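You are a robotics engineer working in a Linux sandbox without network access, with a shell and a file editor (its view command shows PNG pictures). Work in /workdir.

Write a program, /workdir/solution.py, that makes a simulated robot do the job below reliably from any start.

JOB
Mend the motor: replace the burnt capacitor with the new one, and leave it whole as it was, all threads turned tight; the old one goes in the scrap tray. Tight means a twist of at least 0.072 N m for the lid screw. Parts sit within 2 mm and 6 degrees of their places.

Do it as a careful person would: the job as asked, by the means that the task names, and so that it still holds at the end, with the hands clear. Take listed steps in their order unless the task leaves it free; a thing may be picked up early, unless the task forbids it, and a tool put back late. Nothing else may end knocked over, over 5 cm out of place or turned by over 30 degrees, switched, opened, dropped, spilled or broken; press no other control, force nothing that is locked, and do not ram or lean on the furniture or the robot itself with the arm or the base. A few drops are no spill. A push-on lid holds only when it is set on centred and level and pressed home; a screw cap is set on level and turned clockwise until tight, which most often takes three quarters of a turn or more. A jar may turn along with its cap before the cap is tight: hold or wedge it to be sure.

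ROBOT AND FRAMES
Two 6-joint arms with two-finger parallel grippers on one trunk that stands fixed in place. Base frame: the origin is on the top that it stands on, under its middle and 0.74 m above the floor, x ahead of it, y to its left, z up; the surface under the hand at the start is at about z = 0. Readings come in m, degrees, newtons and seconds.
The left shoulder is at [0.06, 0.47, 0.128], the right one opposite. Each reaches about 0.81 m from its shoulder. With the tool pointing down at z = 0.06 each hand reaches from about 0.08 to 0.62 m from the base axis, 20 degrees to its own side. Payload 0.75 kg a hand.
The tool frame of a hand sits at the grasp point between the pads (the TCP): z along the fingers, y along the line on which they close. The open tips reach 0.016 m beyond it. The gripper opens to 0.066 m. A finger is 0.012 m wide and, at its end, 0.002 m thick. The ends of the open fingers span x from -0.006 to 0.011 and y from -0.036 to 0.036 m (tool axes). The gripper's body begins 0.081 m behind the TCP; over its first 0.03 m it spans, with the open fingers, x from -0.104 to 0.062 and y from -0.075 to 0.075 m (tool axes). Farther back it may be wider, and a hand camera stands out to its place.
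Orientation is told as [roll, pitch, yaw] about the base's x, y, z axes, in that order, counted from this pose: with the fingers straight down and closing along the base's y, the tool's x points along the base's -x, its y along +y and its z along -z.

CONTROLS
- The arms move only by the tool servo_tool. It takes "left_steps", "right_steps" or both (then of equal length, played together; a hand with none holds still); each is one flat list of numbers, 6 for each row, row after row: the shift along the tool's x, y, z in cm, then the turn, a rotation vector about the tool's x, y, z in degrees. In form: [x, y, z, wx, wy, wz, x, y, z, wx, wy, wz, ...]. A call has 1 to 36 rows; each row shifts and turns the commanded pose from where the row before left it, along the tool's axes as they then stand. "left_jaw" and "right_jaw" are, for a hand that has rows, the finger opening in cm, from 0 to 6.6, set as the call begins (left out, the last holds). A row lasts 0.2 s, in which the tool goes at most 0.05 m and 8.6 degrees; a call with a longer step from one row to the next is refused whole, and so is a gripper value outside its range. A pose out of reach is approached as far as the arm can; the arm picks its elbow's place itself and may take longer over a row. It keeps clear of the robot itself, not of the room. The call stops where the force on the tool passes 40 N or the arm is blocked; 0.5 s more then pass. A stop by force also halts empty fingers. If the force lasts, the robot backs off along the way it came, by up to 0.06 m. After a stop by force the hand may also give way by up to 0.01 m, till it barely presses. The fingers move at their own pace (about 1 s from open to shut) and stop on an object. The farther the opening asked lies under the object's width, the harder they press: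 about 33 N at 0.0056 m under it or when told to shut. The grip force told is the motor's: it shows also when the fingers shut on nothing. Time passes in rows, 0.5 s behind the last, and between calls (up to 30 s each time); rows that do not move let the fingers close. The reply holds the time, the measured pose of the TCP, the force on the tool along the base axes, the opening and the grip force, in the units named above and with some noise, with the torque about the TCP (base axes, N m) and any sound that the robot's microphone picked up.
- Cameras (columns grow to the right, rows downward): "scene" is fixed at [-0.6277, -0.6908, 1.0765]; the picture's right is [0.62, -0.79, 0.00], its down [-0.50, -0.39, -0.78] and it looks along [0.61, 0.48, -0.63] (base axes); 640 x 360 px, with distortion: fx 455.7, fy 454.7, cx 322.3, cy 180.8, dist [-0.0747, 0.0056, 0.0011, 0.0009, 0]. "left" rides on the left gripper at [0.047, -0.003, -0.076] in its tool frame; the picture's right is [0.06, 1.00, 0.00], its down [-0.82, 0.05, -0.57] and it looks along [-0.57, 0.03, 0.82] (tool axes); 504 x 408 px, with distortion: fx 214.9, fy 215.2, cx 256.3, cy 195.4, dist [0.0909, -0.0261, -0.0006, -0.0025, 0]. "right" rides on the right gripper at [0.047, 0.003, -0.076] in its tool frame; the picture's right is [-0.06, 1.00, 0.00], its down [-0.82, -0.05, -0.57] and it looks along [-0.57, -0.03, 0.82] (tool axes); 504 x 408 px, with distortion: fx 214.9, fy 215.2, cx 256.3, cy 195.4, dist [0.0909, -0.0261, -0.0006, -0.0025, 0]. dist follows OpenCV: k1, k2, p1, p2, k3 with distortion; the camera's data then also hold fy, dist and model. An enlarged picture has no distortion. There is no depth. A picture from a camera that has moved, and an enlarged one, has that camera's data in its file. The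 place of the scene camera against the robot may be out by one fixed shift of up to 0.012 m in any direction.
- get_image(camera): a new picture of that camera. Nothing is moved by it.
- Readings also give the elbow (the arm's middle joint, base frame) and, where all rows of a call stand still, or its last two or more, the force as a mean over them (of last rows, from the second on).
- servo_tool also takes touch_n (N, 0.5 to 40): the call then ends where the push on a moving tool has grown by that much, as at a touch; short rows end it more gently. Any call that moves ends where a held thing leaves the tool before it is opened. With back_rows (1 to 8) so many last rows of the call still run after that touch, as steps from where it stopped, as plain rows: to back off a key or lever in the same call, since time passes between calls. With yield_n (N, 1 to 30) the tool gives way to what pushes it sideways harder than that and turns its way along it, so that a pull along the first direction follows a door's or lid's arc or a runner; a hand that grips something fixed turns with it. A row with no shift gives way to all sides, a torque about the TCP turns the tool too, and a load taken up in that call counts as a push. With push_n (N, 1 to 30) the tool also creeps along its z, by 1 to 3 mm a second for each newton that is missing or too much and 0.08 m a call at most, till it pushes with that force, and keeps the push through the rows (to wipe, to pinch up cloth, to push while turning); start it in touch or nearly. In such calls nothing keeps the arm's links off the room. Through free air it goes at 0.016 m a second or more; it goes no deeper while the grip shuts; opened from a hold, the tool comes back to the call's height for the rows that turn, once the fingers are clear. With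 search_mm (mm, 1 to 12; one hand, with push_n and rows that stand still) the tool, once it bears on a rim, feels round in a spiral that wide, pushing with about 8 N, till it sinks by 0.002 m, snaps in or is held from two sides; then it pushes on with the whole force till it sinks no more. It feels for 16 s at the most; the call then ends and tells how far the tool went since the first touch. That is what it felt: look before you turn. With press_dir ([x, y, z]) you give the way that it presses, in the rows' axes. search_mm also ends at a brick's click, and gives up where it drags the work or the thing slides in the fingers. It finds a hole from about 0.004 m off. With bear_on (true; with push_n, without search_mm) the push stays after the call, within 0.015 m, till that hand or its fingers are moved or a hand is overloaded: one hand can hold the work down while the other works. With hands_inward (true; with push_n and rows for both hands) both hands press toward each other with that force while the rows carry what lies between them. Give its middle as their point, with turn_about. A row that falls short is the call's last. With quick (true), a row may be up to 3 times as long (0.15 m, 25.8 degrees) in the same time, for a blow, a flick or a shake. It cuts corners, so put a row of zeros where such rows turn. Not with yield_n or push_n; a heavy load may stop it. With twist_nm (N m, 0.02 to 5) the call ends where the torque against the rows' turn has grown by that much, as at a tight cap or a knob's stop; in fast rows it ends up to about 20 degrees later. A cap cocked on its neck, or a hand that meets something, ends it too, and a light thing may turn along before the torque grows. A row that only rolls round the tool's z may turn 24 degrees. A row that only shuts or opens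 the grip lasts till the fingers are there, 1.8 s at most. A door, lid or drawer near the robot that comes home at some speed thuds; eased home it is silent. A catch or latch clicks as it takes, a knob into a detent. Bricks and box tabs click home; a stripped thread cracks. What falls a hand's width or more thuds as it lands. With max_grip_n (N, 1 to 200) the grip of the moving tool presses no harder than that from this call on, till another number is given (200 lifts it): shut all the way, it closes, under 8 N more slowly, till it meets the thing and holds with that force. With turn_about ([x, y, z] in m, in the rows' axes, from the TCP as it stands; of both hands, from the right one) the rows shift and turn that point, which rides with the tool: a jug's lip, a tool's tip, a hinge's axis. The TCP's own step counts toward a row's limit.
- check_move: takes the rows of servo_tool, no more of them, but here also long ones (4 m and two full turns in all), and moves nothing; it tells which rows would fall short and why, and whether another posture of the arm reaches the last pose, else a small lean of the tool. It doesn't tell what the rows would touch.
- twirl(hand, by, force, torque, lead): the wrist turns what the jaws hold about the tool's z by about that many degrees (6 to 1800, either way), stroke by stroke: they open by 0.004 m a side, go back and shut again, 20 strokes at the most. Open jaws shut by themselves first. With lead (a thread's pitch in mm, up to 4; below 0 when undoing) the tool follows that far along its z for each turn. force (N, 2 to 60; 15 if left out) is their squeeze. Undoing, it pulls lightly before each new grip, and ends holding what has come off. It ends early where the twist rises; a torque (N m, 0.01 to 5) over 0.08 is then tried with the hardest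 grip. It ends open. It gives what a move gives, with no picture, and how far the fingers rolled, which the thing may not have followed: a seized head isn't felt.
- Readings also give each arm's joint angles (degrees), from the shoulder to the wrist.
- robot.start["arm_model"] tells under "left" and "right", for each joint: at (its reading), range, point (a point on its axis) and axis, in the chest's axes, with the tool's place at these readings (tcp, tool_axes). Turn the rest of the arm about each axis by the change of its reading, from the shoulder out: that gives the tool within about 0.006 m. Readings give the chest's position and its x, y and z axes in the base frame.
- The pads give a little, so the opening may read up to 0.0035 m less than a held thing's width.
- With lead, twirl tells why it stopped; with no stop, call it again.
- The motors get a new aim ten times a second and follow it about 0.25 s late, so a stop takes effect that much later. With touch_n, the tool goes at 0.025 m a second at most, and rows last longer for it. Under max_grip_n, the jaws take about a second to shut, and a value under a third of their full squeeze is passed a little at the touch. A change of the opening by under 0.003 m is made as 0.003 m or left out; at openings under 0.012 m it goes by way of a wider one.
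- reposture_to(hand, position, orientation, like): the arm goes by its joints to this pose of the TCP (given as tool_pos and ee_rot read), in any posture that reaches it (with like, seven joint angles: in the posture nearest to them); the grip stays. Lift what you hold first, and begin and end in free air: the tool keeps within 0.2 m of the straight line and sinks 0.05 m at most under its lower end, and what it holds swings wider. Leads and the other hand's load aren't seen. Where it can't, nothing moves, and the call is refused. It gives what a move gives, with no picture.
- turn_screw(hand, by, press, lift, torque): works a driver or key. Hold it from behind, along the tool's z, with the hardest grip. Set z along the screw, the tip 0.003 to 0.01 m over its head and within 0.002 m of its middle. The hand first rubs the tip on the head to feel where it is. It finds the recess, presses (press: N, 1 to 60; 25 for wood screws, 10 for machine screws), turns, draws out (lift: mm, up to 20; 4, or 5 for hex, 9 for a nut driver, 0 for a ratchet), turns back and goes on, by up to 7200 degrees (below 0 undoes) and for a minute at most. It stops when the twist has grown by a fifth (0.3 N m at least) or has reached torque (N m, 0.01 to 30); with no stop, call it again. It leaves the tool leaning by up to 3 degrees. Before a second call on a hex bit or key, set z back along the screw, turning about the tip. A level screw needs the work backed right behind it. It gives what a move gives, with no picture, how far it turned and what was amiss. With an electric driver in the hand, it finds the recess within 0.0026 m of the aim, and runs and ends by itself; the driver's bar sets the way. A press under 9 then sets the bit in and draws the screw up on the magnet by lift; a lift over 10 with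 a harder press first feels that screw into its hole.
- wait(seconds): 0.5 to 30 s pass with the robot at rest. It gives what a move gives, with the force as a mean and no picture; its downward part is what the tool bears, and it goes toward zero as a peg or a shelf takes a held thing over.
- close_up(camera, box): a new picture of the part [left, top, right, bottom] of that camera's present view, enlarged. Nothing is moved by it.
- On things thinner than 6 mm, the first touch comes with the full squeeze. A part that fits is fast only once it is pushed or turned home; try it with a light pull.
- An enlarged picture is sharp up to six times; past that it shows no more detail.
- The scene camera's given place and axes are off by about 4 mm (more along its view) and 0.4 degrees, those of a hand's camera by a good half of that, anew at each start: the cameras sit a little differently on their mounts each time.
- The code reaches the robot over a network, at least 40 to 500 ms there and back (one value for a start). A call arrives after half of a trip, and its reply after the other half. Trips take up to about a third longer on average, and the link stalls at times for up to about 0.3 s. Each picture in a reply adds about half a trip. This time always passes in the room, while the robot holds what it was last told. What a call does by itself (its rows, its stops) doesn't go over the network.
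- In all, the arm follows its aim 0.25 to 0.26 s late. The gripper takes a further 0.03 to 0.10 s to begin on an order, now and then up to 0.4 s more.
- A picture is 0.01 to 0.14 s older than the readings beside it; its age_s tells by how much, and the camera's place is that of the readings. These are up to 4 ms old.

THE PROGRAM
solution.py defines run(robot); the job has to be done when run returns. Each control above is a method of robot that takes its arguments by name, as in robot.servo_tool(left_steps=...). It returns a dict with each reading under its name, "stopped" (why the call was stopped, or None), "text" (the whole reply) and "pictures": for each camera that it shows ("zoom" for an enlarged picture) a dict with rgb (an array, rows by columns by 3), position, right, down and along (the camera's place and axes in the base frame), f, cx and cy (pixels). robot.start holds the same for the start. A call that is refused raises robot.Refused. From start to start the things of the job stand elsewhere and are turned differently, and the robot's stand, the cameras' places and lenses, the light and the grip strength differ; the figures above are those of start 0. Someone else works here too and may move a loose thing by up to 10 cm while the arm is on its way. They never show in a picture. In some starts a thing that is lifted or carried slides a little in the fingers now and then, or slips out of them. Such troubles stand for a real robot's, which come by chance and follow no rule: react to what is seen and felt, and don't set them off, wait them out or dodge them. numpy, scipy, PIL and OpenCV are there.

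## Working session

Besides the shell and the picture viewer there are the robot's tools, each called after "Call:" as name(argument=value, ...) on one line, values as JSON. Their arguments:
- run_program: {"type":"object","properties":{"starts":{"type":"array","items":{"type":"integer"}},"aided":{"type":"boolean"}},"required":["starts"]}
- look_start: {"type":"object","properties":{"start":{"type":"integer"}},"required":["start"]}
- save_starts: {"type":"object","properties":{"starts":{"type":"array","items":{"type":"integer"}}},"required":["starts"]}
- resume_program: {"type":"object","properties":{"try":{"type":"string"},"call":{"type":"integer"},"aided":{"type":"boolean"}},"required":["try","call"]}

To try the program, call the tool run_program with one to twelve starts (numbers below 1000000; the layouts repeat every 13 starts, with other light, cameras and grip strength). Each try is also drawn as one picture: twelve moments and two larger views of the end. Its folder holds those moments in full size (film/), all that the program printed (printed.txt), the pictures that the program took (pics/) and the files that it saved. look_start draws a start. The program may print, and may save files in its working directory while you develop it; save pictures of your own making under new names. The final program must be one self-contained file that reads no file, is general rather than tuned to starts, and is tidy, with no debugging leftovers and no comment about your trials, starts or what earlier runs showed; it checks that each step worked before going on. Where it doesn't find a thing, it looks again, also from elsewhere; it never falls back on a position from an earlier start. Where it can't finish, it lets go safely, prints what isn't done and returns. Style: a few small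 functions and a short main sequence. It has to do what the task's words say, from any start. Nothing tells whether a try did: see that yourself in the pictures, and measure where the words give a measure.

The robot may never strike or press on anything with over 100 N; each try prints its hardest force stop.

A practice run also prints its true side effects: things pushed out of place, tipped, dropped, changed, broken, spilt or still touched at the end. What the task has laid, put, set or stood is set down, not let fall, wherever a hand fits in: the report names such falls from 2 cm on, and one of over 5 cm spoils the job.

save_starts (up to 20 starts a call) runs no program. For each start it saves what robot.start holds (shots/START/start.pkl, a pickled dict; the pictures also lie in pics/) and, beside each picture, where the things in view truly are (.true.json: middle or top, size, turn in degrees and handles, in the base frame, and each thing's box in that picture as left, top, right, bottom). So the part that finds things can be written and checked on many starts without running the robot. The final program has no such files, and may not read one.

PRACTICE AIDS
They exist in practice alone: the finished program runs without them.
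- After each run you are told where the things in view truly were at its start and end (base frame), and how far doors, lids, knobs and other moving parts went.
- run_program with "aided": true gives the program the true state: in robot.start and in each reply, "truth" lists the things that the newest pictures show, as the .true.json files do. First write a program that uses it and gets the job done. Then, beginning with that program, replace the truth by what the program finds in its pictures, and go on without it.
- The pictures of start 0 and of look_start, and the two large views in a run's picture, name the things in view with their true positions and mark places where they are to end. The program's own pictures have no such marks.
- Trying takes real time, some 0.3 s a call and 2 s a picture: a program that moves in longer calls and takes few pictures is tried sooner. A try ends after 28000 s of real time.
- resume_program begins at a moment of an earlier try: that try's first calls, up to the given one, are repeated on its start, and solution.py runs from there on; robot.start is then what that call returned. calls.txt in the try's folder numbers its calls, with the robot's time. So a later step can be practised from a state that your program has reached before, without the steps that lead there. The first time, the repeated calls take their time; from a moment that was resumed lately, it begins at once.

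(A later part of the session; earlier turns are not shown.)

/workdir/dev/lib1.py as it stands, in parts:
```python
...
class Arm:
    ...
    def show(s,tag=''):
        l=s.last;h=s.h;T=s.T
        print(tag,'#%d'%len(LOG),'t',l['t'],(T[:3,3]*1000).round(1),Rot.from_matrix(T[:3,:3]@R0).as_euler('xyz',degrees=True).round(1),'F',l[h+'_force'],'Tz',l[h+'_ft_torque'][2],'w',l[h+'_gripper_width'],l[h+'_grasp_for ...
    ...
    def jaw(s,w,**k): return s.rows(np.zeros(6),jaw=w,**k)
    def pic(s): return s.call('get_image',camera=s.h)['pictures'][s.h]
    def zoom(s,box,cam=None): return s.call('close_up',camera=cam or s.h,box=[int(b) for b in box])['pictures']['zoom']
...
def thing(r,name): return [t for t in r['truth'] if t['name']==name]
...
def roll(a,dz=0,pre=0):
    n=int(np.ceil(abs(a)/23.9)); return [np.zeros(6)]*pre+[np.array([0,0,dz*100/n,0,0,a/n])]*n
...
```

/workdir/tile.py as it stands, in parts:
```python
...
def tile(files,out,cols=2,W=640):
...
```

View /workdir/v/a.png

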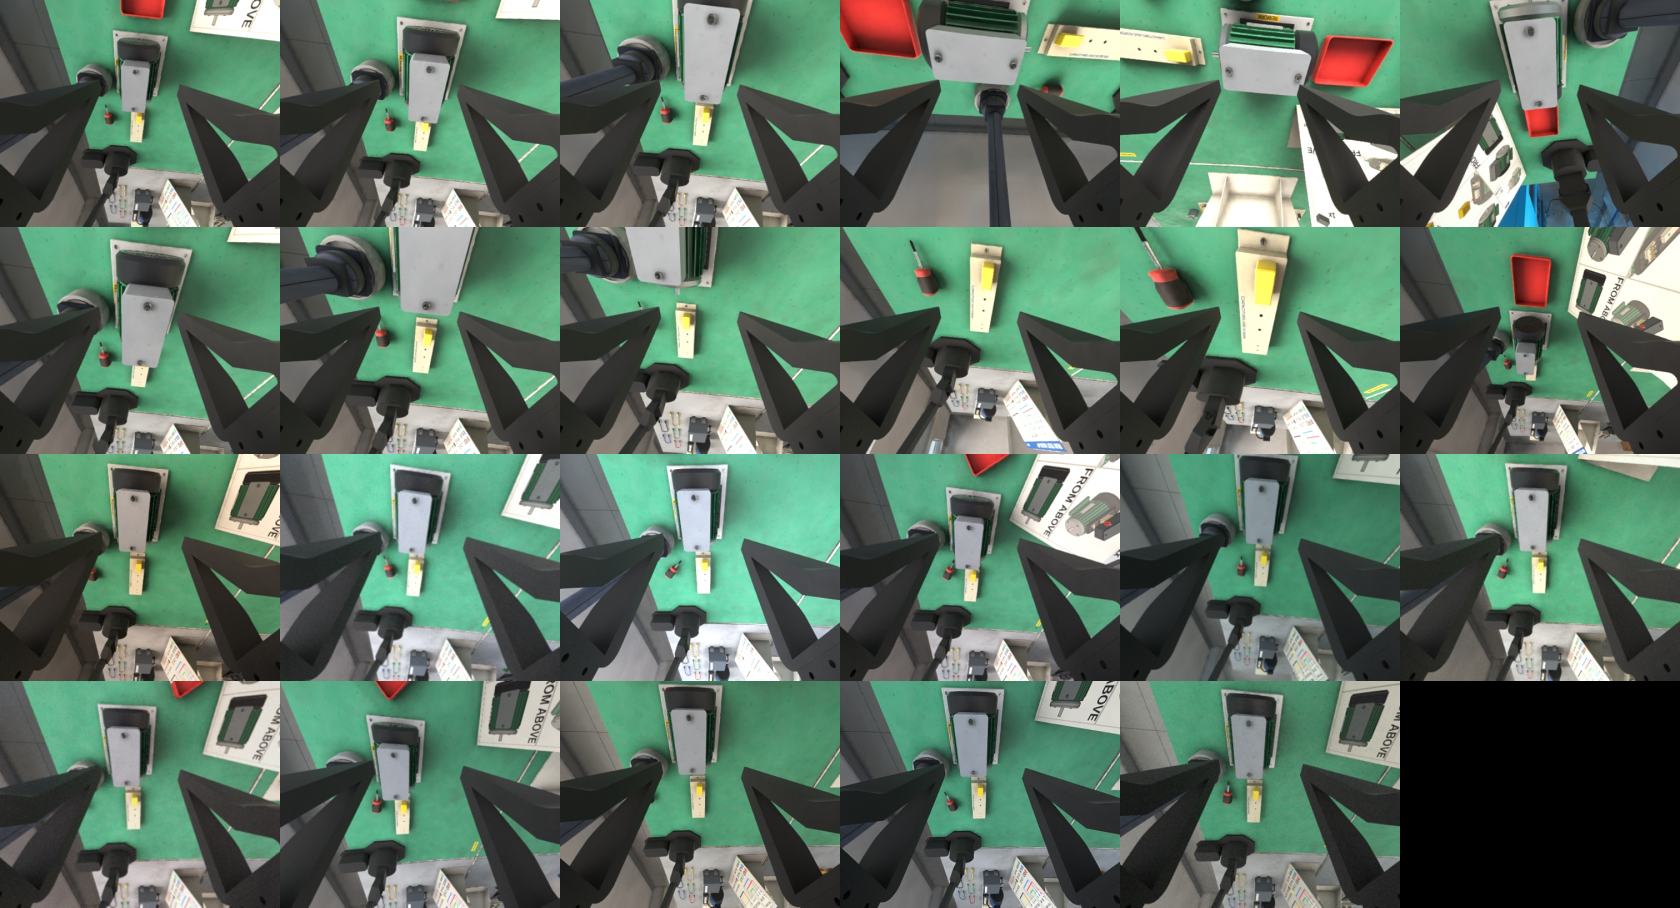

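```bash
mkdir -p /workdir/src && cd /workdir && cat > src/a.py <<'E'
"""Replace the burnt capacitor of a motor with the left hand and its camera.

Lengths are in mm and angles in degrees. A pose is a 4 x 4 matrix. Every thing has a
frame with z up and y along its long side; the motor's y points to its fan cover.
"""
from collections import namedtuple

import cv2
import numpy as np
from numpy.linalg import inv, norm, solve
from scipy.spatial.transform import Rotation

# A box with rounded edges. `stands_out` names the colour channel in which it is bright.
Box = namedtuple("Box", "middle size edge corner stands_out")

# Shapes of the loose things, about the middle of their top face.
LID = Box((0, 0, -20), (56, 112, 40), 0.3, 5, "pale")
CAPACITOR = Box((0, 0, -13), (20, 38, 26), 2, 2.5, "warm")
TRAY = Box((0, 0, 0), (100, 130, 1), 0, 12, "red")

# Shapes and places in the motor's frame, whose origin is on the table under the lid.
PLATE = Box((0, 0, 3), (150, 190, 6), 0.3, 5, "pale")
FITTED_LID = LID._replace(middle=(0, 0, 142))
SOCKET = Box((0, 14, 127), (16, 34, 6), 0, 1, "pale")
TERMINALS = Box((0, -26, 125), (34, 20, 6), 0.3, 1.5, "pale")
LID_TOP = 162
SCREWS_Y = (46, -46)
CAPACITOR_SEAT = (0, 14, 156)


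class Unfinished(Exception):
    """A step did not work, so the job cannot go on."""


# ---------------------------------------------------------------- geometry

def pose(x=0, y=0, z=0, rx=0, ry=0, rz=0):
    """The pose with this position and this rotation vector."""
    matrix = np.eye(4)
    matrix[:3, :3] = cv2.Rodrigues(np.radians([rx, ry, rz]))[0]
    matrix[:3, 3] = x, y, z
    return matrix


def twist(matrix):
    """Position and rotation vector of a pose: the inverse of pose()."""
    return np.r_[matrix[:3, 3], Rotation.from_matrix(matrix[:3, :3]).as_rotvec(degrees=True)]


def rigid(axes, position):
    """The pose with these (rounded) axes at a position that is given in metres."""
    u, _, v = np.linalg.svd(np.transpose(axes))
    matrix = pose(*1000 * np.array(position))
    matrix[:3, :3] = u @ v
    return matrix


def apply(matrix, points):
    return points @ matrix[:3, :3].T + matrix[:3, 3]


def heading(matrix):
    """The turn of a thing about the vertical."""
    return np.degrees(np.arctan2(-matrix[0, 1], matrix[1, 1]))


def grip(x, y, z, turn=0, tilt=0):
    """A tool pose: fingers down, closing along x, the camera on the +y side."""
    down = rigid([(0, 1, 0), (1, 0, 0), (0, 0, -1)], (0, 0, 0))
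    return pose(x, y, z, rz=turn) @ pose(rx=tilt) @ down


def raised(matrix, height):
    return pose(z=height) @ matrix


class Chain:
    """The kinematics of the left arm."""

    JOINTS = [0, 1, 3, 4, 5, 6]

    def __init__(self, start):
        model = start["arm_model"]["left"]
        chest = rigid(start["chest axes"], start["chest position"])
        axes = np.array(model["axis"])[self.JOINTS] @ chest[:3, :3].T
        self.axes = axes / norm(axes, axis=1, keepdims=True)
        self.points = apply(chest, 1000 * np.array(model["point"])[self.JOINTS])
        self.home = np.array(model["at"])[self.JOINTS]
        self.home_tool = chest @ rigid(model["tool_axes"], model["tcp"])

    def forward(self, joints):
        matrix = np.eye(4)
        for axis, point, angle in zip(self.axes, self.points, joints - self.home):
            matrix = matrix @ pose(*point, *axis * angle) @ pose(*-point)
        return matrix @ self.home_tool

    def inverse(self, tool, joints):
        """The joint angles near the given ones that bring the tool to a pose."""
        for _ in range(30):
            back = inv(self.forward(joints))
            miss = twist(back @ tool)
            if abs(miss).max() < 1e-3:
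                break
            jacobian = np.transpose([twist(back @ self.forward(joints + d)) for d in 0.01 * np.eye(6)]) / 0.01
            step = solve(jacobian.T @ jacobian + 1e-4 * np.eye(6), jacobian.T @ miss)
            joints = joints + step * min(1, 15 / abs(step).max())
        return joints


def read_tool(reply):
    matrix = pose(*1000 * np.array(reply["left_tool_pos"]))
    matrix[:3, :3] = Rotation.from_euler("xyz", reply["left_ee_rot"], degrees=True).as_matrix() * [-1, 1, -1]
    return matrix


def read_camera(picture):
    return rigid([picture["right"], picture["down"], picture["along"]], picture["position"])


E
cat > src/b.py <<'E'
# ---------------------------------------------------------------- pictures

class Picture:
    """A picture of the hand camera, with one colour channel for each kind of thing."""

    def __init__(self, data):
        self.data = data
        red, green, blue = cv2.split(cv2.GaussianBlur(np.float32(data["rgb"]), (0, 0), 0.7))
        self.channels = {
            "pale": np.sqrt(red) / 10,
            "warm": (np.minimum(red, 2 * green) - blue) / (red + blue + 40),
            "red": (red - np.maximum(green, blue)) / (red + green + 40),
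            "green": (green - red) / (red + green + 40),
        }

    def pixels(self, points):
        """Where points, given in the camera's frame, show. Those out of view land far outside."""
        k1, k2, p1, p2, k3 = self.data["dist"]
        x, y = np.moveaxis(points[..., :2] / np.maximum(points[..., 2:], 1), -1, 0)
        r = np.minimum(x * x + y * y, 2.5)
        scale = 1 + r * (k1 + r * (k2 + r * k3))
        u = x * scale + 2 * p1 * x * y + p2 * (r + 2 * x * x)
        v = y * scale + 2 * p2 * x * y + p1 * (r + 2 * y * y)
        return np.stack([self.data["cx"] + self.data["f"] * u, self.data["cy"] + self.data["fy"] * v], -1)

    def sample(self, channel, pixels):
        """The channel at a grid of pixels; NaN outside the picture."""
        pixels = np.float32(np.clip(pixels, -9, 9999))
        return cv2.remap(self.channels[channel], pixels, None, cv2.INTER_LINEAR, borderValue=np.nan)


def silhouette(box, eye):
    """Points on the outline of a box as seen from `eye`, with directions along and out of it."""
    half, middle = np.array(box.size) / 2, np.array(box.middle)
    spacing = max(norm(middle - eye) / 80, 1)
    points, along, outward = [], [], []
    for a, b, c in ((0, 1, 2), (1, 0, 2), (2, 0, 1)):
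        radius, cut = (box.corner, box.edge + 1) if a == 2 else (box.edge, box.corner + 1)
        for sign_b, sign_c in ((1, 1), (1, -1), (-1, 1), (-1, -1)):
            axis, side_b, side_c = np.eye(3)[[a, b, c]] * [[1], [sign_b], [sign_c]]
            core = middle + side_b * (half[b] - radius) + side_c * (half[c] - radius)
            if ((eye - core) @ side_b > radius) == ((eye - core) @ side_c > radius):
                continue
            out = np.cross(axis, eye - core)
            out *= np.sign(out @ (side_b + side_c)) / norm(out)
            for s in np.arange(cut - half[a], half[a] - cut, spacing):
                points.append(core + radius * out + s * axis)
                along.append(axis)
                outward.append(out)
    return np.reshape([points, along, outward], (3, -1, 3))


def edge_gaps(picture, channel, pixels, normals, reach):
    """How far out along each normal the channel falls off, and whether it clearly does."""
    steps = np.arange(-reach - 1.5, reach + 1.6, 0.5)
    line = pixels[:, None] + steps[:, None] * normals[:, None]
    left, right = (picture.sample(channel, line + s * normals[:, None, ::-1] * [1, -1]) for s in (-1, 1))
    level = (left + right) / 2
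    fall = np.nan_to_num(level[:, :-4] - level[:, 4:] - abs(left - right)[:, 2:-2])
    steps = steps[2:-2]
    before, peak, after = fall[:, :-2], fall[:, 1:-1], fall[:, 2:]
    merit = np.sqrt(np.maximum(peak, 0)) * (peak >= np.maximum(before, after)) * np.exp(-(steps[1:-1] / reach) ** 2)
    best = np.arange(len(pixels)), merit.argmax(1)
    shift = (before - after)[best] / np.minimum((before - 2 * peak + after)[best], -1e-6) / 4
    return steps[1:-1][best[1]] + shift, (merit[best] > 0) & (peak[best] > 0.04)


def fit(picture, boxes, view, mean, covariance, reach):
    """Fit the outlines of boxes to a picture. view(x) is their frame in the camera's.

    Returns the best x, its covariance and, for each box, the share of its outline found.
    """
    x, prior = mean.copy(), inv(covariance)
    for reach in np.geomspace(reach, 2, 5):
        views = [view(x + d) for d in np.vstack([np.zeros(len(x)), 0.01 * np.eye(len(x))])]
        gaps, found, slopes = [], [], []
        for box in boxes:
            points, along, outward = silhouette(box, inv(views[0])[:3, 3])
            if not len(points):
                return mean, covariance, np.zeros(len(boxes))
            pixels = np.array([picture.pixels(apply(v, points)) for v in views])
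            along, outward = (picture.pixels(apply(views[0], points + 0.1 * d)) - pixels[0] for d in (along, outward))
            normals = along[:, ::-1] * [1, -1] / (norm(along, axis=1, keepdims=True) + 1e-9)
            normals *= np.sign((normals * outward).sum(1, keepdims=True))
            gap, clear = edge_gaps(picture, box.stands_out, pixels[0], normals, reach)
            gaps.append(gap)
            found.append(clear)
            slopes.append(((pixels[1:] - pixels[0]) * normals).sum(2).T / 0.01)
        gap, clear, slope = map(np.concatenate, (gaps, found, slopes))
        step = np.zeros(len(x))
        for scale in np.geomspace(reach, reach / 2.5, 6):
            weight = 0.4 * clear / (1 + ((gap - slope @ step) / scale) ** 2) ** 2
            information = prior + slope.T @ (weight[:, None] * slope)
            step = solve(information, slope.T @ (weight * gap) + prior @ (mean - x))
        x += step
    shares = [np.mean(c & (abs(g - s @ step) < 1)) for g, c, s in zip(gaps, found, slopes)]
    return x, inv(information), np.array(shares)


def spot(picture, camera, box, height, near, radius):
    """Search a level plane for the top face of a box. Returns its pose and a score up to 1."""
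    cell = min(box.size[0] / 14, 2)
    width, length = (int(round(s / cell / 2)) for s in box.size[:2])
    n = int(radius / cell) + length + 4
    grid = np.dstack([*np.meshgrid(*[cell * np.arange(-n, n + 1)] * 2), np.zeros((2 * n + 1,) * 2)])
    best_score, best = 0, pose(*near[:2], height)
    for turn in np.arange(-90, 90, 5):
        plane = pose(*near[:2], height, rz=turn)
        level = picture.sample(box.stands_out, picture.pixels(apply(inv(camera) @ plane, grid)))
        score = 1.0 * (norm(grid, axis=2) <= radius)
        for axis, across, along in ((1, width, length), (0, length, width)):
            rise = np.nan_to_num(np.roll(level, -1, axis) - np.roll(level, 1, axis))
            for sign in (1, -1):
                side = cv2.dilate(np.clip(-sign * rise / 0.2, 0, 1), np.ones((3, 3)))
                side = cv2.blur(side, (1, 2 * along - 3) if axis else (2 * along - 3, 1))
                score = score * (np.roll(side, -sign * across, axis) + 0.1) / 1.1
        score = cv2.GaussianBlur(score, (0, 0), 1)
        place = np.unravel_index(score.argmax(), score.shape)
        if score[place] > best_score:
            best_score, best = score[place], plane @ pose(*grid[place])
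    return best, best_score


class Estimate:
    """What the pictures have shown so far of the arm's errors and of the motor's place.

    The state holds the joints' zero errors, their present backlash, the error of the
    camera's mount, and x, y and turn of the motor.
    """

    BACKLASH = np.array([0.15, 0.1, 0.1, 0.15, 0.12, 0.2])

    def __init__(self, chain, start):
        self.chain = chain
        self.nominal_mount = inv(read_tool(start)) @ read_camera(start["pictures"]["left"])
        self.joints = chain.home
        self.state = np.zeros(21)
        self.covariance = np.diag(np.r_[0.7, 1, 1, 2, 2, 2, self.BACKLASH, 2, 2, 3, [0.25] * 3, 50, 50, 10] ** 2)

    def offsets(self, state=None):
        state = self.state if state is None else state
        return state[:6] + state[6:12]

    def mount(self, state=None):
        return self.nominal_mount @ pose(*(self.state if state is None else state)[12:18])

    def camera(self, state=None):
        return self.chain.forward(self.joints + self.offsets(state)) @ self.mount(state)

    def motor(self, state=None):
        x, y, turn = (self.state if state is None else state)[18:]
        return pose(x, y, rz=turn)

    def moved_to(self, picture, joints):
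        """Take over the posture of a new picture; joints that have moved have new backlash."""
        joints = self.chain.inverse(read_camera(picture.data) @ inv(self.nominal_mount), joints)
        keep = np.ones(21)
        keep[6:12] = 0.9 * np.exp(-abs(joints - self.joints) / 0.5)
        self.joints = joints
        self.state = self.state * keep
        self.covariance = self.covariance * np.outer(keep, keep)
        self.covariance[6:12, 6:12] += np.diag((1 - keep[6:12] ** 2) * self.BACKLASH ** 2)

    def guess_motor(self, lid):
        """Start the motor's place anew from a rough pose of its lid."""
        self.state[18:] = *lid[:2, 3], heading(lid)
        self.covariance[18:] = self.covariance[:, 18:] = 0
        self.covariance[18:, 18:] = np.diag([50.0, 50, 10]) ** 2

    def update(self, picture, boxes, reach, need):
        """Learn from a picture of these parts of the motor, if enough of their outline shows."""
        state, covariance, shares = fit(picture, boxes, lambda x: inv(self.camera(x)) @ self.motor(x),
                                        self.state, self.covariance, reach)
        self.shares = shares
        if shares.max() >= need:
            self.state, self.covariance = state, covariance
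        return shares.max() >= need


def locate(picture, camera, box, guess, spread, reach):
    """Refine the pose of a loose thing. Returns it and the share of its outline found."""
    x, _, shares = fit(picture, [box], lambda x: inv(camera) @ guess @ pose(*x),
                       np.zeros(6), np.diag(np.square(spread, dtype=float)), reach)
    return guess @ pose(*x), shares[0]


E
cat > dev/tv.py <<'E'
import pickle,sys,time
exec(open('/workdir/src/a.py').read()+open('/workdir/src/b.py').read())
sys.path.insert(0,'/workdir'); from tile import tile
np.set_printoptions(precision=2,suppress=True,linewidth=170)
def pics(run):
    out=[];last=None
    for n,k,r in pickle.load(open(f'/workdir/runs/{run}/log.pkl','rb')):
        if 'left_tool_pos' in r: last=r
        if n=='get_image' and k['camera']=='left': out.append((r['pictures']['left'],np.array(last['left_joint angles'])[Chain.JOINTS],r))
    return out
def start(run): return pickle.load(open(f'/workdir/runs/{run}/log.pkl','rb'))[0][2]
def draw(p,items,s=2,crop=None):
    im=cv2.resize(p.data['rgb'][:,:,::-1],None,fx=s,fy=s,interpolation=cv2.INTER_CUBIC)
    for box,V in items:
        for u in p.pixels(apply(V,silhouette(box,inv(V)[:3,3])[0])):
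            if abs(u).max()<3000: cv2.circle(im,tuple(np.round(((u+.5)*s-.5)*16).astype(int)),14,(255,0,255),-1,cv2.LINE_AA,4)
    return im if crop is None else im[crop[1]*s:crop[3]*s,crop[0]*s:crop[2]*s]
E
cat > t.py <<'E'
exec(open('dev/tv.py').read())
ims=[]
for s in range(100,112):
    run=f'033_start{s}'; S=start(run); P=pics(run); E=Estimate(Chain(S),S); t0=time.time(); sh=[]
    for i,(d,q,r) in enumerate(P[:9]):
        p=Picture(d); E.moved_to(p,q)
        if i==0:
            lid,sc=spot(p,E.camera(),LID,162,(160,100),200); E.guess_motor(lid)
            lid,s0=locate(p,E.camera(),LID,lid,(10,10,10,3,3,4),6); E.guess_motor(lid)
        E.update(p,[FITTED_LID,PLATE],12 if i<6 else 5,0.3); sh.append('%d/%d'%tuple(E.shares*100))
        if s==102 and i in(0,3,4,5,7,8): V=inv(E.camera())@E.motor(); ims.append(draw(p,[(FITTED_LID,V),(PLATE,V)],crop=(130,0,390,260)))
    o=[]
    for d,q,r in P[10:12]:
        p=Picture(d); E.moved_to(p,q); c,sc2=spot(p,E.camera(),CAPACITOR,50,apply(E.motor(),np.array([0,-180,0])),100)
        c,s2=locate(p,E.camera(),CAPACITOR,c,(5,5,3,.7,.7,5),5); o.append((twist(inv(E.motor())@c)[[0,1,2,5]].round(1),round(sc2,2),round(s2,2)))
    print(s,'%.2f %.2f'%(sc,s0),*sh,'t%.1f'%(time.time()-t0)); print('    ',E.state[:6],E.state[12:15],E.state[18:],*[str(a[0])+' %.2f %.2f'%a[1:] for a in o])
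print(np.sqrt(np.diag(E.covariance))); tile(ims,'v/a.png',3,520)
E
python3 t.py
```

```text
100 0.62 0.92 88/81 91/79 91/54 88/4 96/34 91/50 93/54 91/78 56/37 t0.9
     [-0.   -0.04  0.01  1.4   0.4   0.69] [-0.56  0.91  2.38] [135.64  99.04  -0.18] [  16.2 -182.9   49.9   -0.8] 0.40 0.87 [  15.4 -183.3   49.4   -0.7] 0.58 0.91
101 0.48 0.87 89/77 90/78 84/52 89/3 97/30 88/56 85/50 88/72 56/36 t0.8
     [-0.03 -0.51 -0.05  2.91 -0.47  1.69] [ 1.93 -0.34 -0.53] [135.21  46.05  -0.39] [  16.4 -183.    49.6   -0.5] 0.21 0.91 [  16.7 -183.6   48.7    0.3] 0.48 0.79
102 0.56 0.92 90/81 90/79 88/54 87/4 95/34 83/49 88/54 87/78 50/39 t0.9
     [-0.    0.58 -0.39  2.07  0.48  3.02] [-0.86  1.27  4.61] [134.14  94.16  -0.38] [  15.4 -181.7   49.7   -1.1] 0.27 0.93 [  15.1 -182.4   46.1   -0.6] 0.54 0.91
103 0.64 0.93 92/81 92/79 99/52 91/6 97/35 92/58 100/52 92/78 57/39 t0.7
     [ 0.    0.07 -0.06  1.02  0.09 -4.05] [-0.93 -0.42  0.65] [141.15  99.84   0.18] [  14.9 -184.1   49.9   -1.5] 0.33 0.89 [  13.3 -184.8   49.7   -0.3] 0.58 0.96
104 0.51 0.91 91/80 89/78 78/55 92/20 98/26 89/52 90/54 91/78 55/39 t0.7
     [-0.03 -0.05  0.12 -0.11  0.23  2.28] [2.34 0.18 0.4 ] [139.34  50.61   0.11] [  17.  -183.1   50.2   -0.4] 0.23 0.89 [  16.5 -183.7   48.8   -0.6] 0.60 0.93
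105 0.60 0.89 70/53 41/38 43/31 64/11 56/26 58/28 51/35 39/39 22/15 t0.7
     [ 0.15  0.39 -0.21  2.68  1.78  2.03] [ 1.52  4.7  -2.98] [142.7  119.87   1.4 ] [   8.8 -177.4   49.    -1.4] 0.78 0.83 [   7.6 -186.8   45.5   -1. ] 0.86 0.84
106 0.74 0.95 93/81 88/80 78/53 91/3 96/33 89/54 95/53 87/78 59/38 t0.8
     [ 0.04 -0.23  0.49  1.8  -0.6  -1.41] [ 1.65 -0.48  1.33] [136.88  98.1    0.08] [  14.8 -183.2   50.1   -0.8] 0.14 0.72 [  14.2 -183.8   49.4    0.4] 0.50 0.87
107 0.34 0.92 89/81 87/80 94/57 81/34 97/4 97/47 93/58 91/63 62/42 t0.8
     [ 0.09  0.3   0.52 -2.98  1.48 -1.82] [ 1.75 -3.17 -0.56] [141.83 105.57   1.03] [  20.  -157.5   50.3  -22.3] 0.10 0.35 [  13.5 -184.8   49.3    0.9] 0.33 0.86
108 0.24 0.81 89/80 92/78 80/51 88/34 97/0 74/48 76/50 84/65 45/37 t0.8
     [ 0.07  0.43  0.99 -6.81 -0.72  0.89] [3.03 0.23 6.17] [153.27  58.86   1.69] [  18.  -183.1   50.    -1.7] 0.57 0.98 [  17.2 -182.2   50.    -1.3] 0.76 0.90
109 0.70 0.91 92/81 93/79 84/51 90/34 93/29 75/60 81/51 82/78 50/34 t0.8
     [ 0.02  0.26 -0.13 -1.64 -1.74 -2.76] [-0.06 -0.81  1.78] [151.76 101.7    0.76] [  16.  -182.8   50.7   -2.1] 0.50 0.96 [  15.6 -183.1   49.6   -0.6] 0.78 0.90
110 0.64 0.92 92/81 93/79 100/50 90/33 98/35 93/66 83/49 87/79 34/37 t0.8
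     [-0.02  0.14 -0.46 -0.6  -1.42 -2.25] [-1.65 -1.85 -0.18] [147.02  99.36   0.98] [  14.5 -182.5   49.9   -1.5] 0.59 0.89 [  15.  -182.7   48.7    0.2] 0.71 0.99
111 0.57 0.92 92/81 91/79 96/52 90/24 96/19 100/54 84/51 81/78 32/36 t0.8
     [ 0.01  0.72 -0.46 -0.35 -0.37  0.19] [0.69 1.09 3.44] [145.01  99.48   0.13] [  15.  -182.7   49.8   -1.2] 0.58 1.00 [  14.2 -182.8   48.6   -0.4] 0.68 1.00
[0.69 0.45 0.56 0.1  0.34 0.65 0.15 0.1  0.1  0.15 0.12 0.2  0.31 1.06 1.48 0.09 0.15 0.21 4.52 2.57 0.94]
```

```bash
cd /workdir; cat src/a.py; echo ------------; cat src/b.py
```

```text
"""Replace the burnt capacitor of a motor with the left hand and its camera.

Lengths are in mm and angles in degrees. A pose is a 4 x 4 matrix. Every thing has a
frame with z up and y along its long side; the motor's y points to its fan cover.
"""
from collections import namedtuple

import cv2
import numpy as np
from numpy.linalg import inv, norm, solve
from scipy.spatial.transform import Rotation

# A box with rounded edges. `stands_out` names the colour channel in which it is bright.
Box = namedtuple("Box", "middle size edge corner stands_out")

# Shapes of the loose things, about the middle of their top face.
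LID = Box((0, 0, -20), (56, 112, 40), 0.3, 5, "pale")
CAPACITOR = Box((0, 0, -13), (20, 38, 26), 2, 2.5, "warm")
TRAY = Box((0, 0, 0), (100, 130, 1), 0, 12, "red")

# Shapes and places in the motor's frame, whose origin is on the table under the lid.
PLATE = Box((0, 0, 3), (150, 190, 6), 0.3, 5, "pale")
FITTED_LID = LID._replace(middle=(0, 0, 142))
SOCKET = Box((0, 14, 127), (16, 34, 6), 0, 1, "pale")
TERMINALS = Box((0, -26, 125), (34, 20, 6), 0.3, 1.5, "pale")
LID_TOP = 162
SCREWS_Y = (46, -46)
CAPACITOR_SEAT = (0, 14, 156)


class Unfinished(Exception):
    """A step did not work, so the job cannot go on."""


# ---------------------------------------------------------------- geometry

def pose(x=0, y=0, z=0, rx=0, ry=0, rz=0):
    """The pose with this position and this rotation vector."""
    matrix = np.eye(4)
    matrix[:3, :3] = cv2.Rodrigues(np.radians([rx, ry, rz]))[0]
    matrix[:3, 3] = x, y, z
    return matrix


def twist(matrix):
    """Position and rotation vector of a pose: the inverse of pose()."""
    return np.r_[matrix[:3, 3], Rotation.from_matrix(matrix[:3, :3]).as_rotvec(degrees=True)]


def rigid(axes, position):
    """The pose with these (rounded) axes at a position that is given in metres."""
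    u, _, v = np.linalg.svd(np.transpose(axes))
    matrix = pose(*1000 * np.array(position))
    matrix[:3, :3] = u @ v
    return matrix


def apply(matrix, points):
    return points @ matrix[:3, :3].T + matrix[:3, 3]


def heading(matrix):
    """The turn of a thing about the vertical."""
    return np.degrees(np.arctan2(-matrix[0, 1], matrix[1, 1]))


def grip(x, y, z, turn=0, tilt=0):
    """A tool pose: fingers down, closing along x, the camera on the +y side."""
    down = rigid([(0, 1, 0), (1, 0, 0), (0, 0, -1)], (0, 0, 0))
    return pose(x, y, z, rz=turn) @ pose(rx=tilt) @ down


def raised(matrix, height):
    return pose(z=height) @ matrix


class Chain:
    """The kinematics of the left arm."""

    JOINTS = [0, 1, 3, 4, 5, 6]

    def __init__(self, start):
        model = start["arm_model"]["left"]
        chest = rigid(start["chest axes"], start["chest position"])
        axes = np.array(model["axis"])[self.JOINTS] @ chest[:3, :3].T
        self.axes = axes / norm(axes, axis=1, keepdims=True)
        self.points = apply(chest, 1000 * np.array(model["point"])[self.JOINTS])
        self.home = np.array(model["at"])[self.JOINTS]
        self.home_tool = chest @ rigid(model["tool_axes"], model["tcp"])

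    def forward(self, joints):
        matrix = np.eye(4)
        for axis, point, angle in zip(self.axes, self.points, joints - self.home):
            matrix = matrix @ pose(*point, *axis * angle) @ pose(*-point)
        return matrix @ self.home_tool

    def inverse(self, tool, joints):
        """The joint angles near the given ones that bring the tool to a pose."""
        for _ in range(30):
            back = inv(self.forward(joints))
            miss = twist(back @ tool)
            if abs(miss).max() < 1e-3:
                break
            jacobian = np.transpose([twist(back @ self.forward(joints + d)) for d in 0.01 * np.eye(6)]) / 0.01
            step = solve(jacobian.T @ jacobian + 1e-4 * np.eye(6), jacobian.T @ miss)
            joints = joints + step * min(1, 15 / abs(step).max())
        return joints


def read_tool(reply):
    matrix = pose(*1000 * np.array(reply["left_tool_pos"]))
    matrix[:3, :3] = Rotation.from_euler("xyz", reply["left_ee_rot"], degrees=True).as_matrix() * [-1, 1, -1]
    return matrix


def read_camera(picture):
    return rigid([picture["right"], picture["down"], picture["along"]], picture["position"])


------------
# ---------------------------------------------------------------- pictures

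class Picture:
    """A picture of the hand camera, with one colour channel for each kind of thing."""

    def __init__(self, data):
        self.data = data
        red, green, blue = cv2.split(cv2.GaussianBlur(np.float32(data["rgb"]), (0, 0), 0.7))
        self.channels = {
            "pale": np.sqrt(red) / 10,
            "warm": (np.minimum(red, 2 * green) - blue) / (red + blue + 40),
            "red": (red - np.maximum(green, blue)) / (red + green + 40),
            "green": (green - red) / (red + green + 40),
        }

    def pixels(self, points):
        """Where points, given in the camera's frame, show. Those out of view land far outside."""
        k1, k2, p1, p2, k3 = self.data["dist"]
        x, y = np.moveaxis(points[..., :2] / np.maximum(points[..., 2:], 1), -1, 0)
        r = np.minimum(x * x + y * y, 2.5)
        scale = 1 + r * (k1 + r * (k2 + r * k3))
        u = x * scale + 2 * p1 * x * y + p2 * (r + 2 * x * x)
        v = y * scale + 2 * p2 * x * y + p1 * (r + 2 * y * y)
        return np.stack([self.data["cx"] + self.data["f"] * u, self.data["cy"] + self.data["fy"] * v], -1)

    def sample(self, channel, pixels):
        """The channel at a grid of pixels; NaN outside the picture."""
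        pixels = np.float32(np.clip(pixels, -9, 9999))
        return cv2.remap(self.channels[channel], pixels, None, cv2.INTER_LINEAR, borderValue=np.nan)


def silhouette(box, eye):
    """Points on the outline of a box as seen from `eye`, with directions along and out of it."""
    half, middle = np.array(box.size) / 2, np.array(box.middle)
    spacing = max(norm(middle - eye) / 80, 1)
    points, along, outward = [], [], []
    for a, b, c in ((0, 1, 2), (1, 0, 2), (2, 0, 1)):
        radius, cut = (box.corner, box.edge + 1) if a == 2 else (box.edge, box.corner + 1)
        for sign_b, sign_c in ((1, 1), (1, -1), (-1, 1), (-1, -1)):
            axis, side_b, side_c = np.eye(3)[[a, b, c]] * [[1], [sign_b], [sign_c]]
            core = middle + side_b * (half[b] - radius) + side_c * (half[c] - radius)
            if ((eye - core) @ side_b > radius) == ((eye - core) @ side_c > radius):
                continue
            out = np.cross(axis, eye - core)
            out *= np.sign(out @ (side_b + side_c)) / norm(out)
            for s in np.arange(cut - half[a], half[a] - cut, spacing):
                points.append(core + radius * out + s * axis)
                along.append(axis)
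                outward.append(out)
    return np.reshape([points, along, outward], (3, -1, 3))


def edge_gaps(picture, channel, pixels, normals, reach):
    """How far out along each normal the channel falls off, and whether it clearly does."""
    steps = np.arange(-reach - 1.5, reach + 1.6, 0.5)
    line = pixels[:, None] + steps[:, None] * normals[:, None]
    left, right = (picture.sample(channel, line + s * normals[:, None, ::-1] * [1, -1]) for s in (-1, 1))
    level = (left + right) / 2
    fall = np.nan_to_num(level[:, :-4] - level[:, 4:] - abs(left - right)[:, 2:-2])
    steps = steps[2:-2]
    before, peak, after = fall[:, :-2], fall[:, 1:-1], fall[:, 2:]
    merit = np.sqrt(np.maximum(peak, 0)) * (peak >= np.maximum(before, after)) * np.exp(-(steps[1:-1] / reach) ** 2)
    best = np.arange(len(pixels)), merit.argmax(1)
    shift = (before - after)[best] / np.minimum((before - 2 * peak + after)[best], -1e-6) / 4
    return steps[1:-1][best[1]] + shift, (merit[best] > 0) & (peak[best] > 0.04)


def fit(picture, boxes, view, mean, covariance, reach):
    """Fit the outlines of boxes to a picture. view(x) is their frame in the camera's.

    Returns the best x, its covariance and, for each box, the share of its outline found.
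    """
    x, prior = mean.copy(), inv(covariance)
    for reach in np.geomspace(reach, 2, 5):
        views = [view(x + d) for d in np.vstack([np.zeros(len(x)), 0.01 * np.eye(len(x))])]
        gaps, found, slopes = [], [], []
        for box in boxes:
            points, along, outward = silhouette(box, inv(views[0])[:3, 3])
            if not len(points):
                return mean, covariance, np.zeros(len(boxes))
            pixels = np.array([picture.pixels(apply(v, points)) for v in views])
            along, outward = (picture.pixels(apply(views[0], points + 0.1 * d)) - pixels[0] for d in (along, outward))
            normals = along[:, ::-1] * [1, -1] / (norm(along, axis=1, keepdims=True) + 1e-9)
            normals *= np.sign((normals * outward).sum(1, keepdims=True))
            gap, clear = edge_gaps(picture, box.stands_out, pixels[0], normals, reach)
            gaps.append(gap)
            found.append(clear)
            slopes.append(((pixels[1:] - pixels[0]) * normals).sum(2).T / 0.01)
        gap, clear, slope = map(np.concatenate, (gaps, found, slopes))
        step = np.zeros(len(x))
        for scale in np.geomspace(reach, reach / 2.5, 6):
            weight = 0.4 * clear / (1 + ((gap - slope @ step) / scale) ** 2) ** 2
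            information = prior + slope.T @ (weight[:, None] * slope)
            step = solve(information, slope.T @ (weight * gap) + prior @ (mean - x))
        x += step
    shares = [np.mean(c & (abs(g - s @ step) < 1)) for g, c, s in zip(gaps, found, slopes)]
    return x, inv(information), np.array(shares)


def spot(picture, camera, box, height, near, radius):
    """Search a level plane for the top face of a box. Returns its pose and a score up to 1."""
    cell = min(box.size[0] / 14, 2)
    width, length = (int(round(s / cell / 2)) for s in box.size[:2])
    n = int(radius / cell) + length + 4
    grid = np.dstack([*np.meshgrid(*[cell * np.arange(-n, n + 1)] * 2), np.zeros((2 * n + 1,) * 2)])
    best_score, best = 0, pose(*near[:2], height)
    for turn in np.arange(-90, 90, 5):
        plane = pose(*near[:2], height, rz=turn)
        level = picture.sample(box.stands_out, picture.pixels(apply(inv(camera) @ plane, grid)))
        score = 1.0 * (norm(grid, axis=2) <= radius)
        for axis, across, along in ((1, width, length), (0, length, width)):
            rise = np.nan_to_num(np.roll(level, -1, axis) - np.roll(level, 1, axis))
            for sign in (1, -1):
                side = cv2.dilate(np.clip(-sign * rise / 0.2, 0, 1), np.ones((3, 3)))
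                side = cv2.blur(side, (1, 2 * along - 3) if axis else (2 * along - 3, 1))
                score = score * (np.roll(side, -sign * across, axis) + 0.1) / 1.1
        score = cv2.GaussianBlur(score, (0, 0), 1)
        place = np.unravel_index(score.argmax(), score.shape)
        if score[place] > best_score:
            best_score, best = score[place], plane @ pose(*grid[place])
    return best, best_score


class Estimate:
    """What the pictures have shown so far of the arm's errors and of the motor's place.

    The state holds the joints' zero errors, their present backlash, the error of the
    camera's mount, and x, y and turn of the motor.
    """

    BACKLASH = np.array([0.15, 0.1, 0.1, 0.15, 0.12, 0.2])

    def __init__(self, chain, start):
        self.chain = chain
        self.nominal_mount = inv(read_tool(start)) @ read_camera(start["pictures"]["left"])
        self.joints = chain.home
        self.state = np.zeros(21)
        self.covariance = np.diag(np.r_[0.7, 1, 1, 2, 2, 2, self.BACKLASH, 2, 2, 3, [0.25] * 3, 50, 50, 10] ** 2)

    def offsets(self, state=None):
        state = self.state if state is None else state
        return state[:6] + state[6:12]

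    def mount(self, state=None):
        return self.nominal_mount @ pose(*(self.state if state is None else state)[12:18])

    def camera(self, state=None):
        return self.chain.forward(self.joints + self.offsets(state)) @ self.mount(state)

    def motor(self, state=None):
        x, y, turn = (self.state if state is None else state)[18:]
        return pose(x, y, rz=turn)

    def moved_to(self, picture, joints):
        """Take over the posture of a new picture; joints that have moved have new backlash."""
        joints = self.chain.inverse(read_camera(picture.data) @ inv(self.nominal_mount), joints)
        keep = np.ones(21)
        keep[6:12] = 0.9 * np.exp(-abs(joints - self.joints) / 0.5)
        self.joints = joints
        self.state = self.state * keep
        self.covariance = self.covariance * np.outer(keep, keep)
        self.covariance[6:12, 6:12] += np.diag((1 - keep[6:12] ** 2) * self.BACKLASH ** 2)

    def guess_motor(self, lid):
        """Start the motor's place anew from a rough pose of its lid."""
        self.state[18:] = *lid[:2, 3], heading(lid)
        self.covariance[18:] = self.covariance[:, 18:] = 0
        self.covariance[18:, 18:] = np.diag([50.0, 50, 10]) ** 2

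    def update(self, picture, boxes, reach, need):
        """Learn from a picture of these parts of the motor, if enough of their outline shows."""
        state, covariance, shares = fit(picture, boxes, lambda x: inv(self.camera(x)) @ self.motor(x),
                                        self.state, self.covariance, reach)
        self.shares = shares
        if shares.max() >= need:
            self.state, self.covariance = state, covariance
        return shares.max() >= need


def locate(picture, camera, box, guess, spread, reach):
    """Refine the pose of a loose thing. Returns it and the share of its outline found."""
    x, _, shares = fit(picture, [box], lambda x: inv(camera) @ guess @ pose(*x),
                       np.zeros(6), np.diag(np.square(spread, dtype=float)), reach)
    return guess @ pose(*x), shares[0]
```

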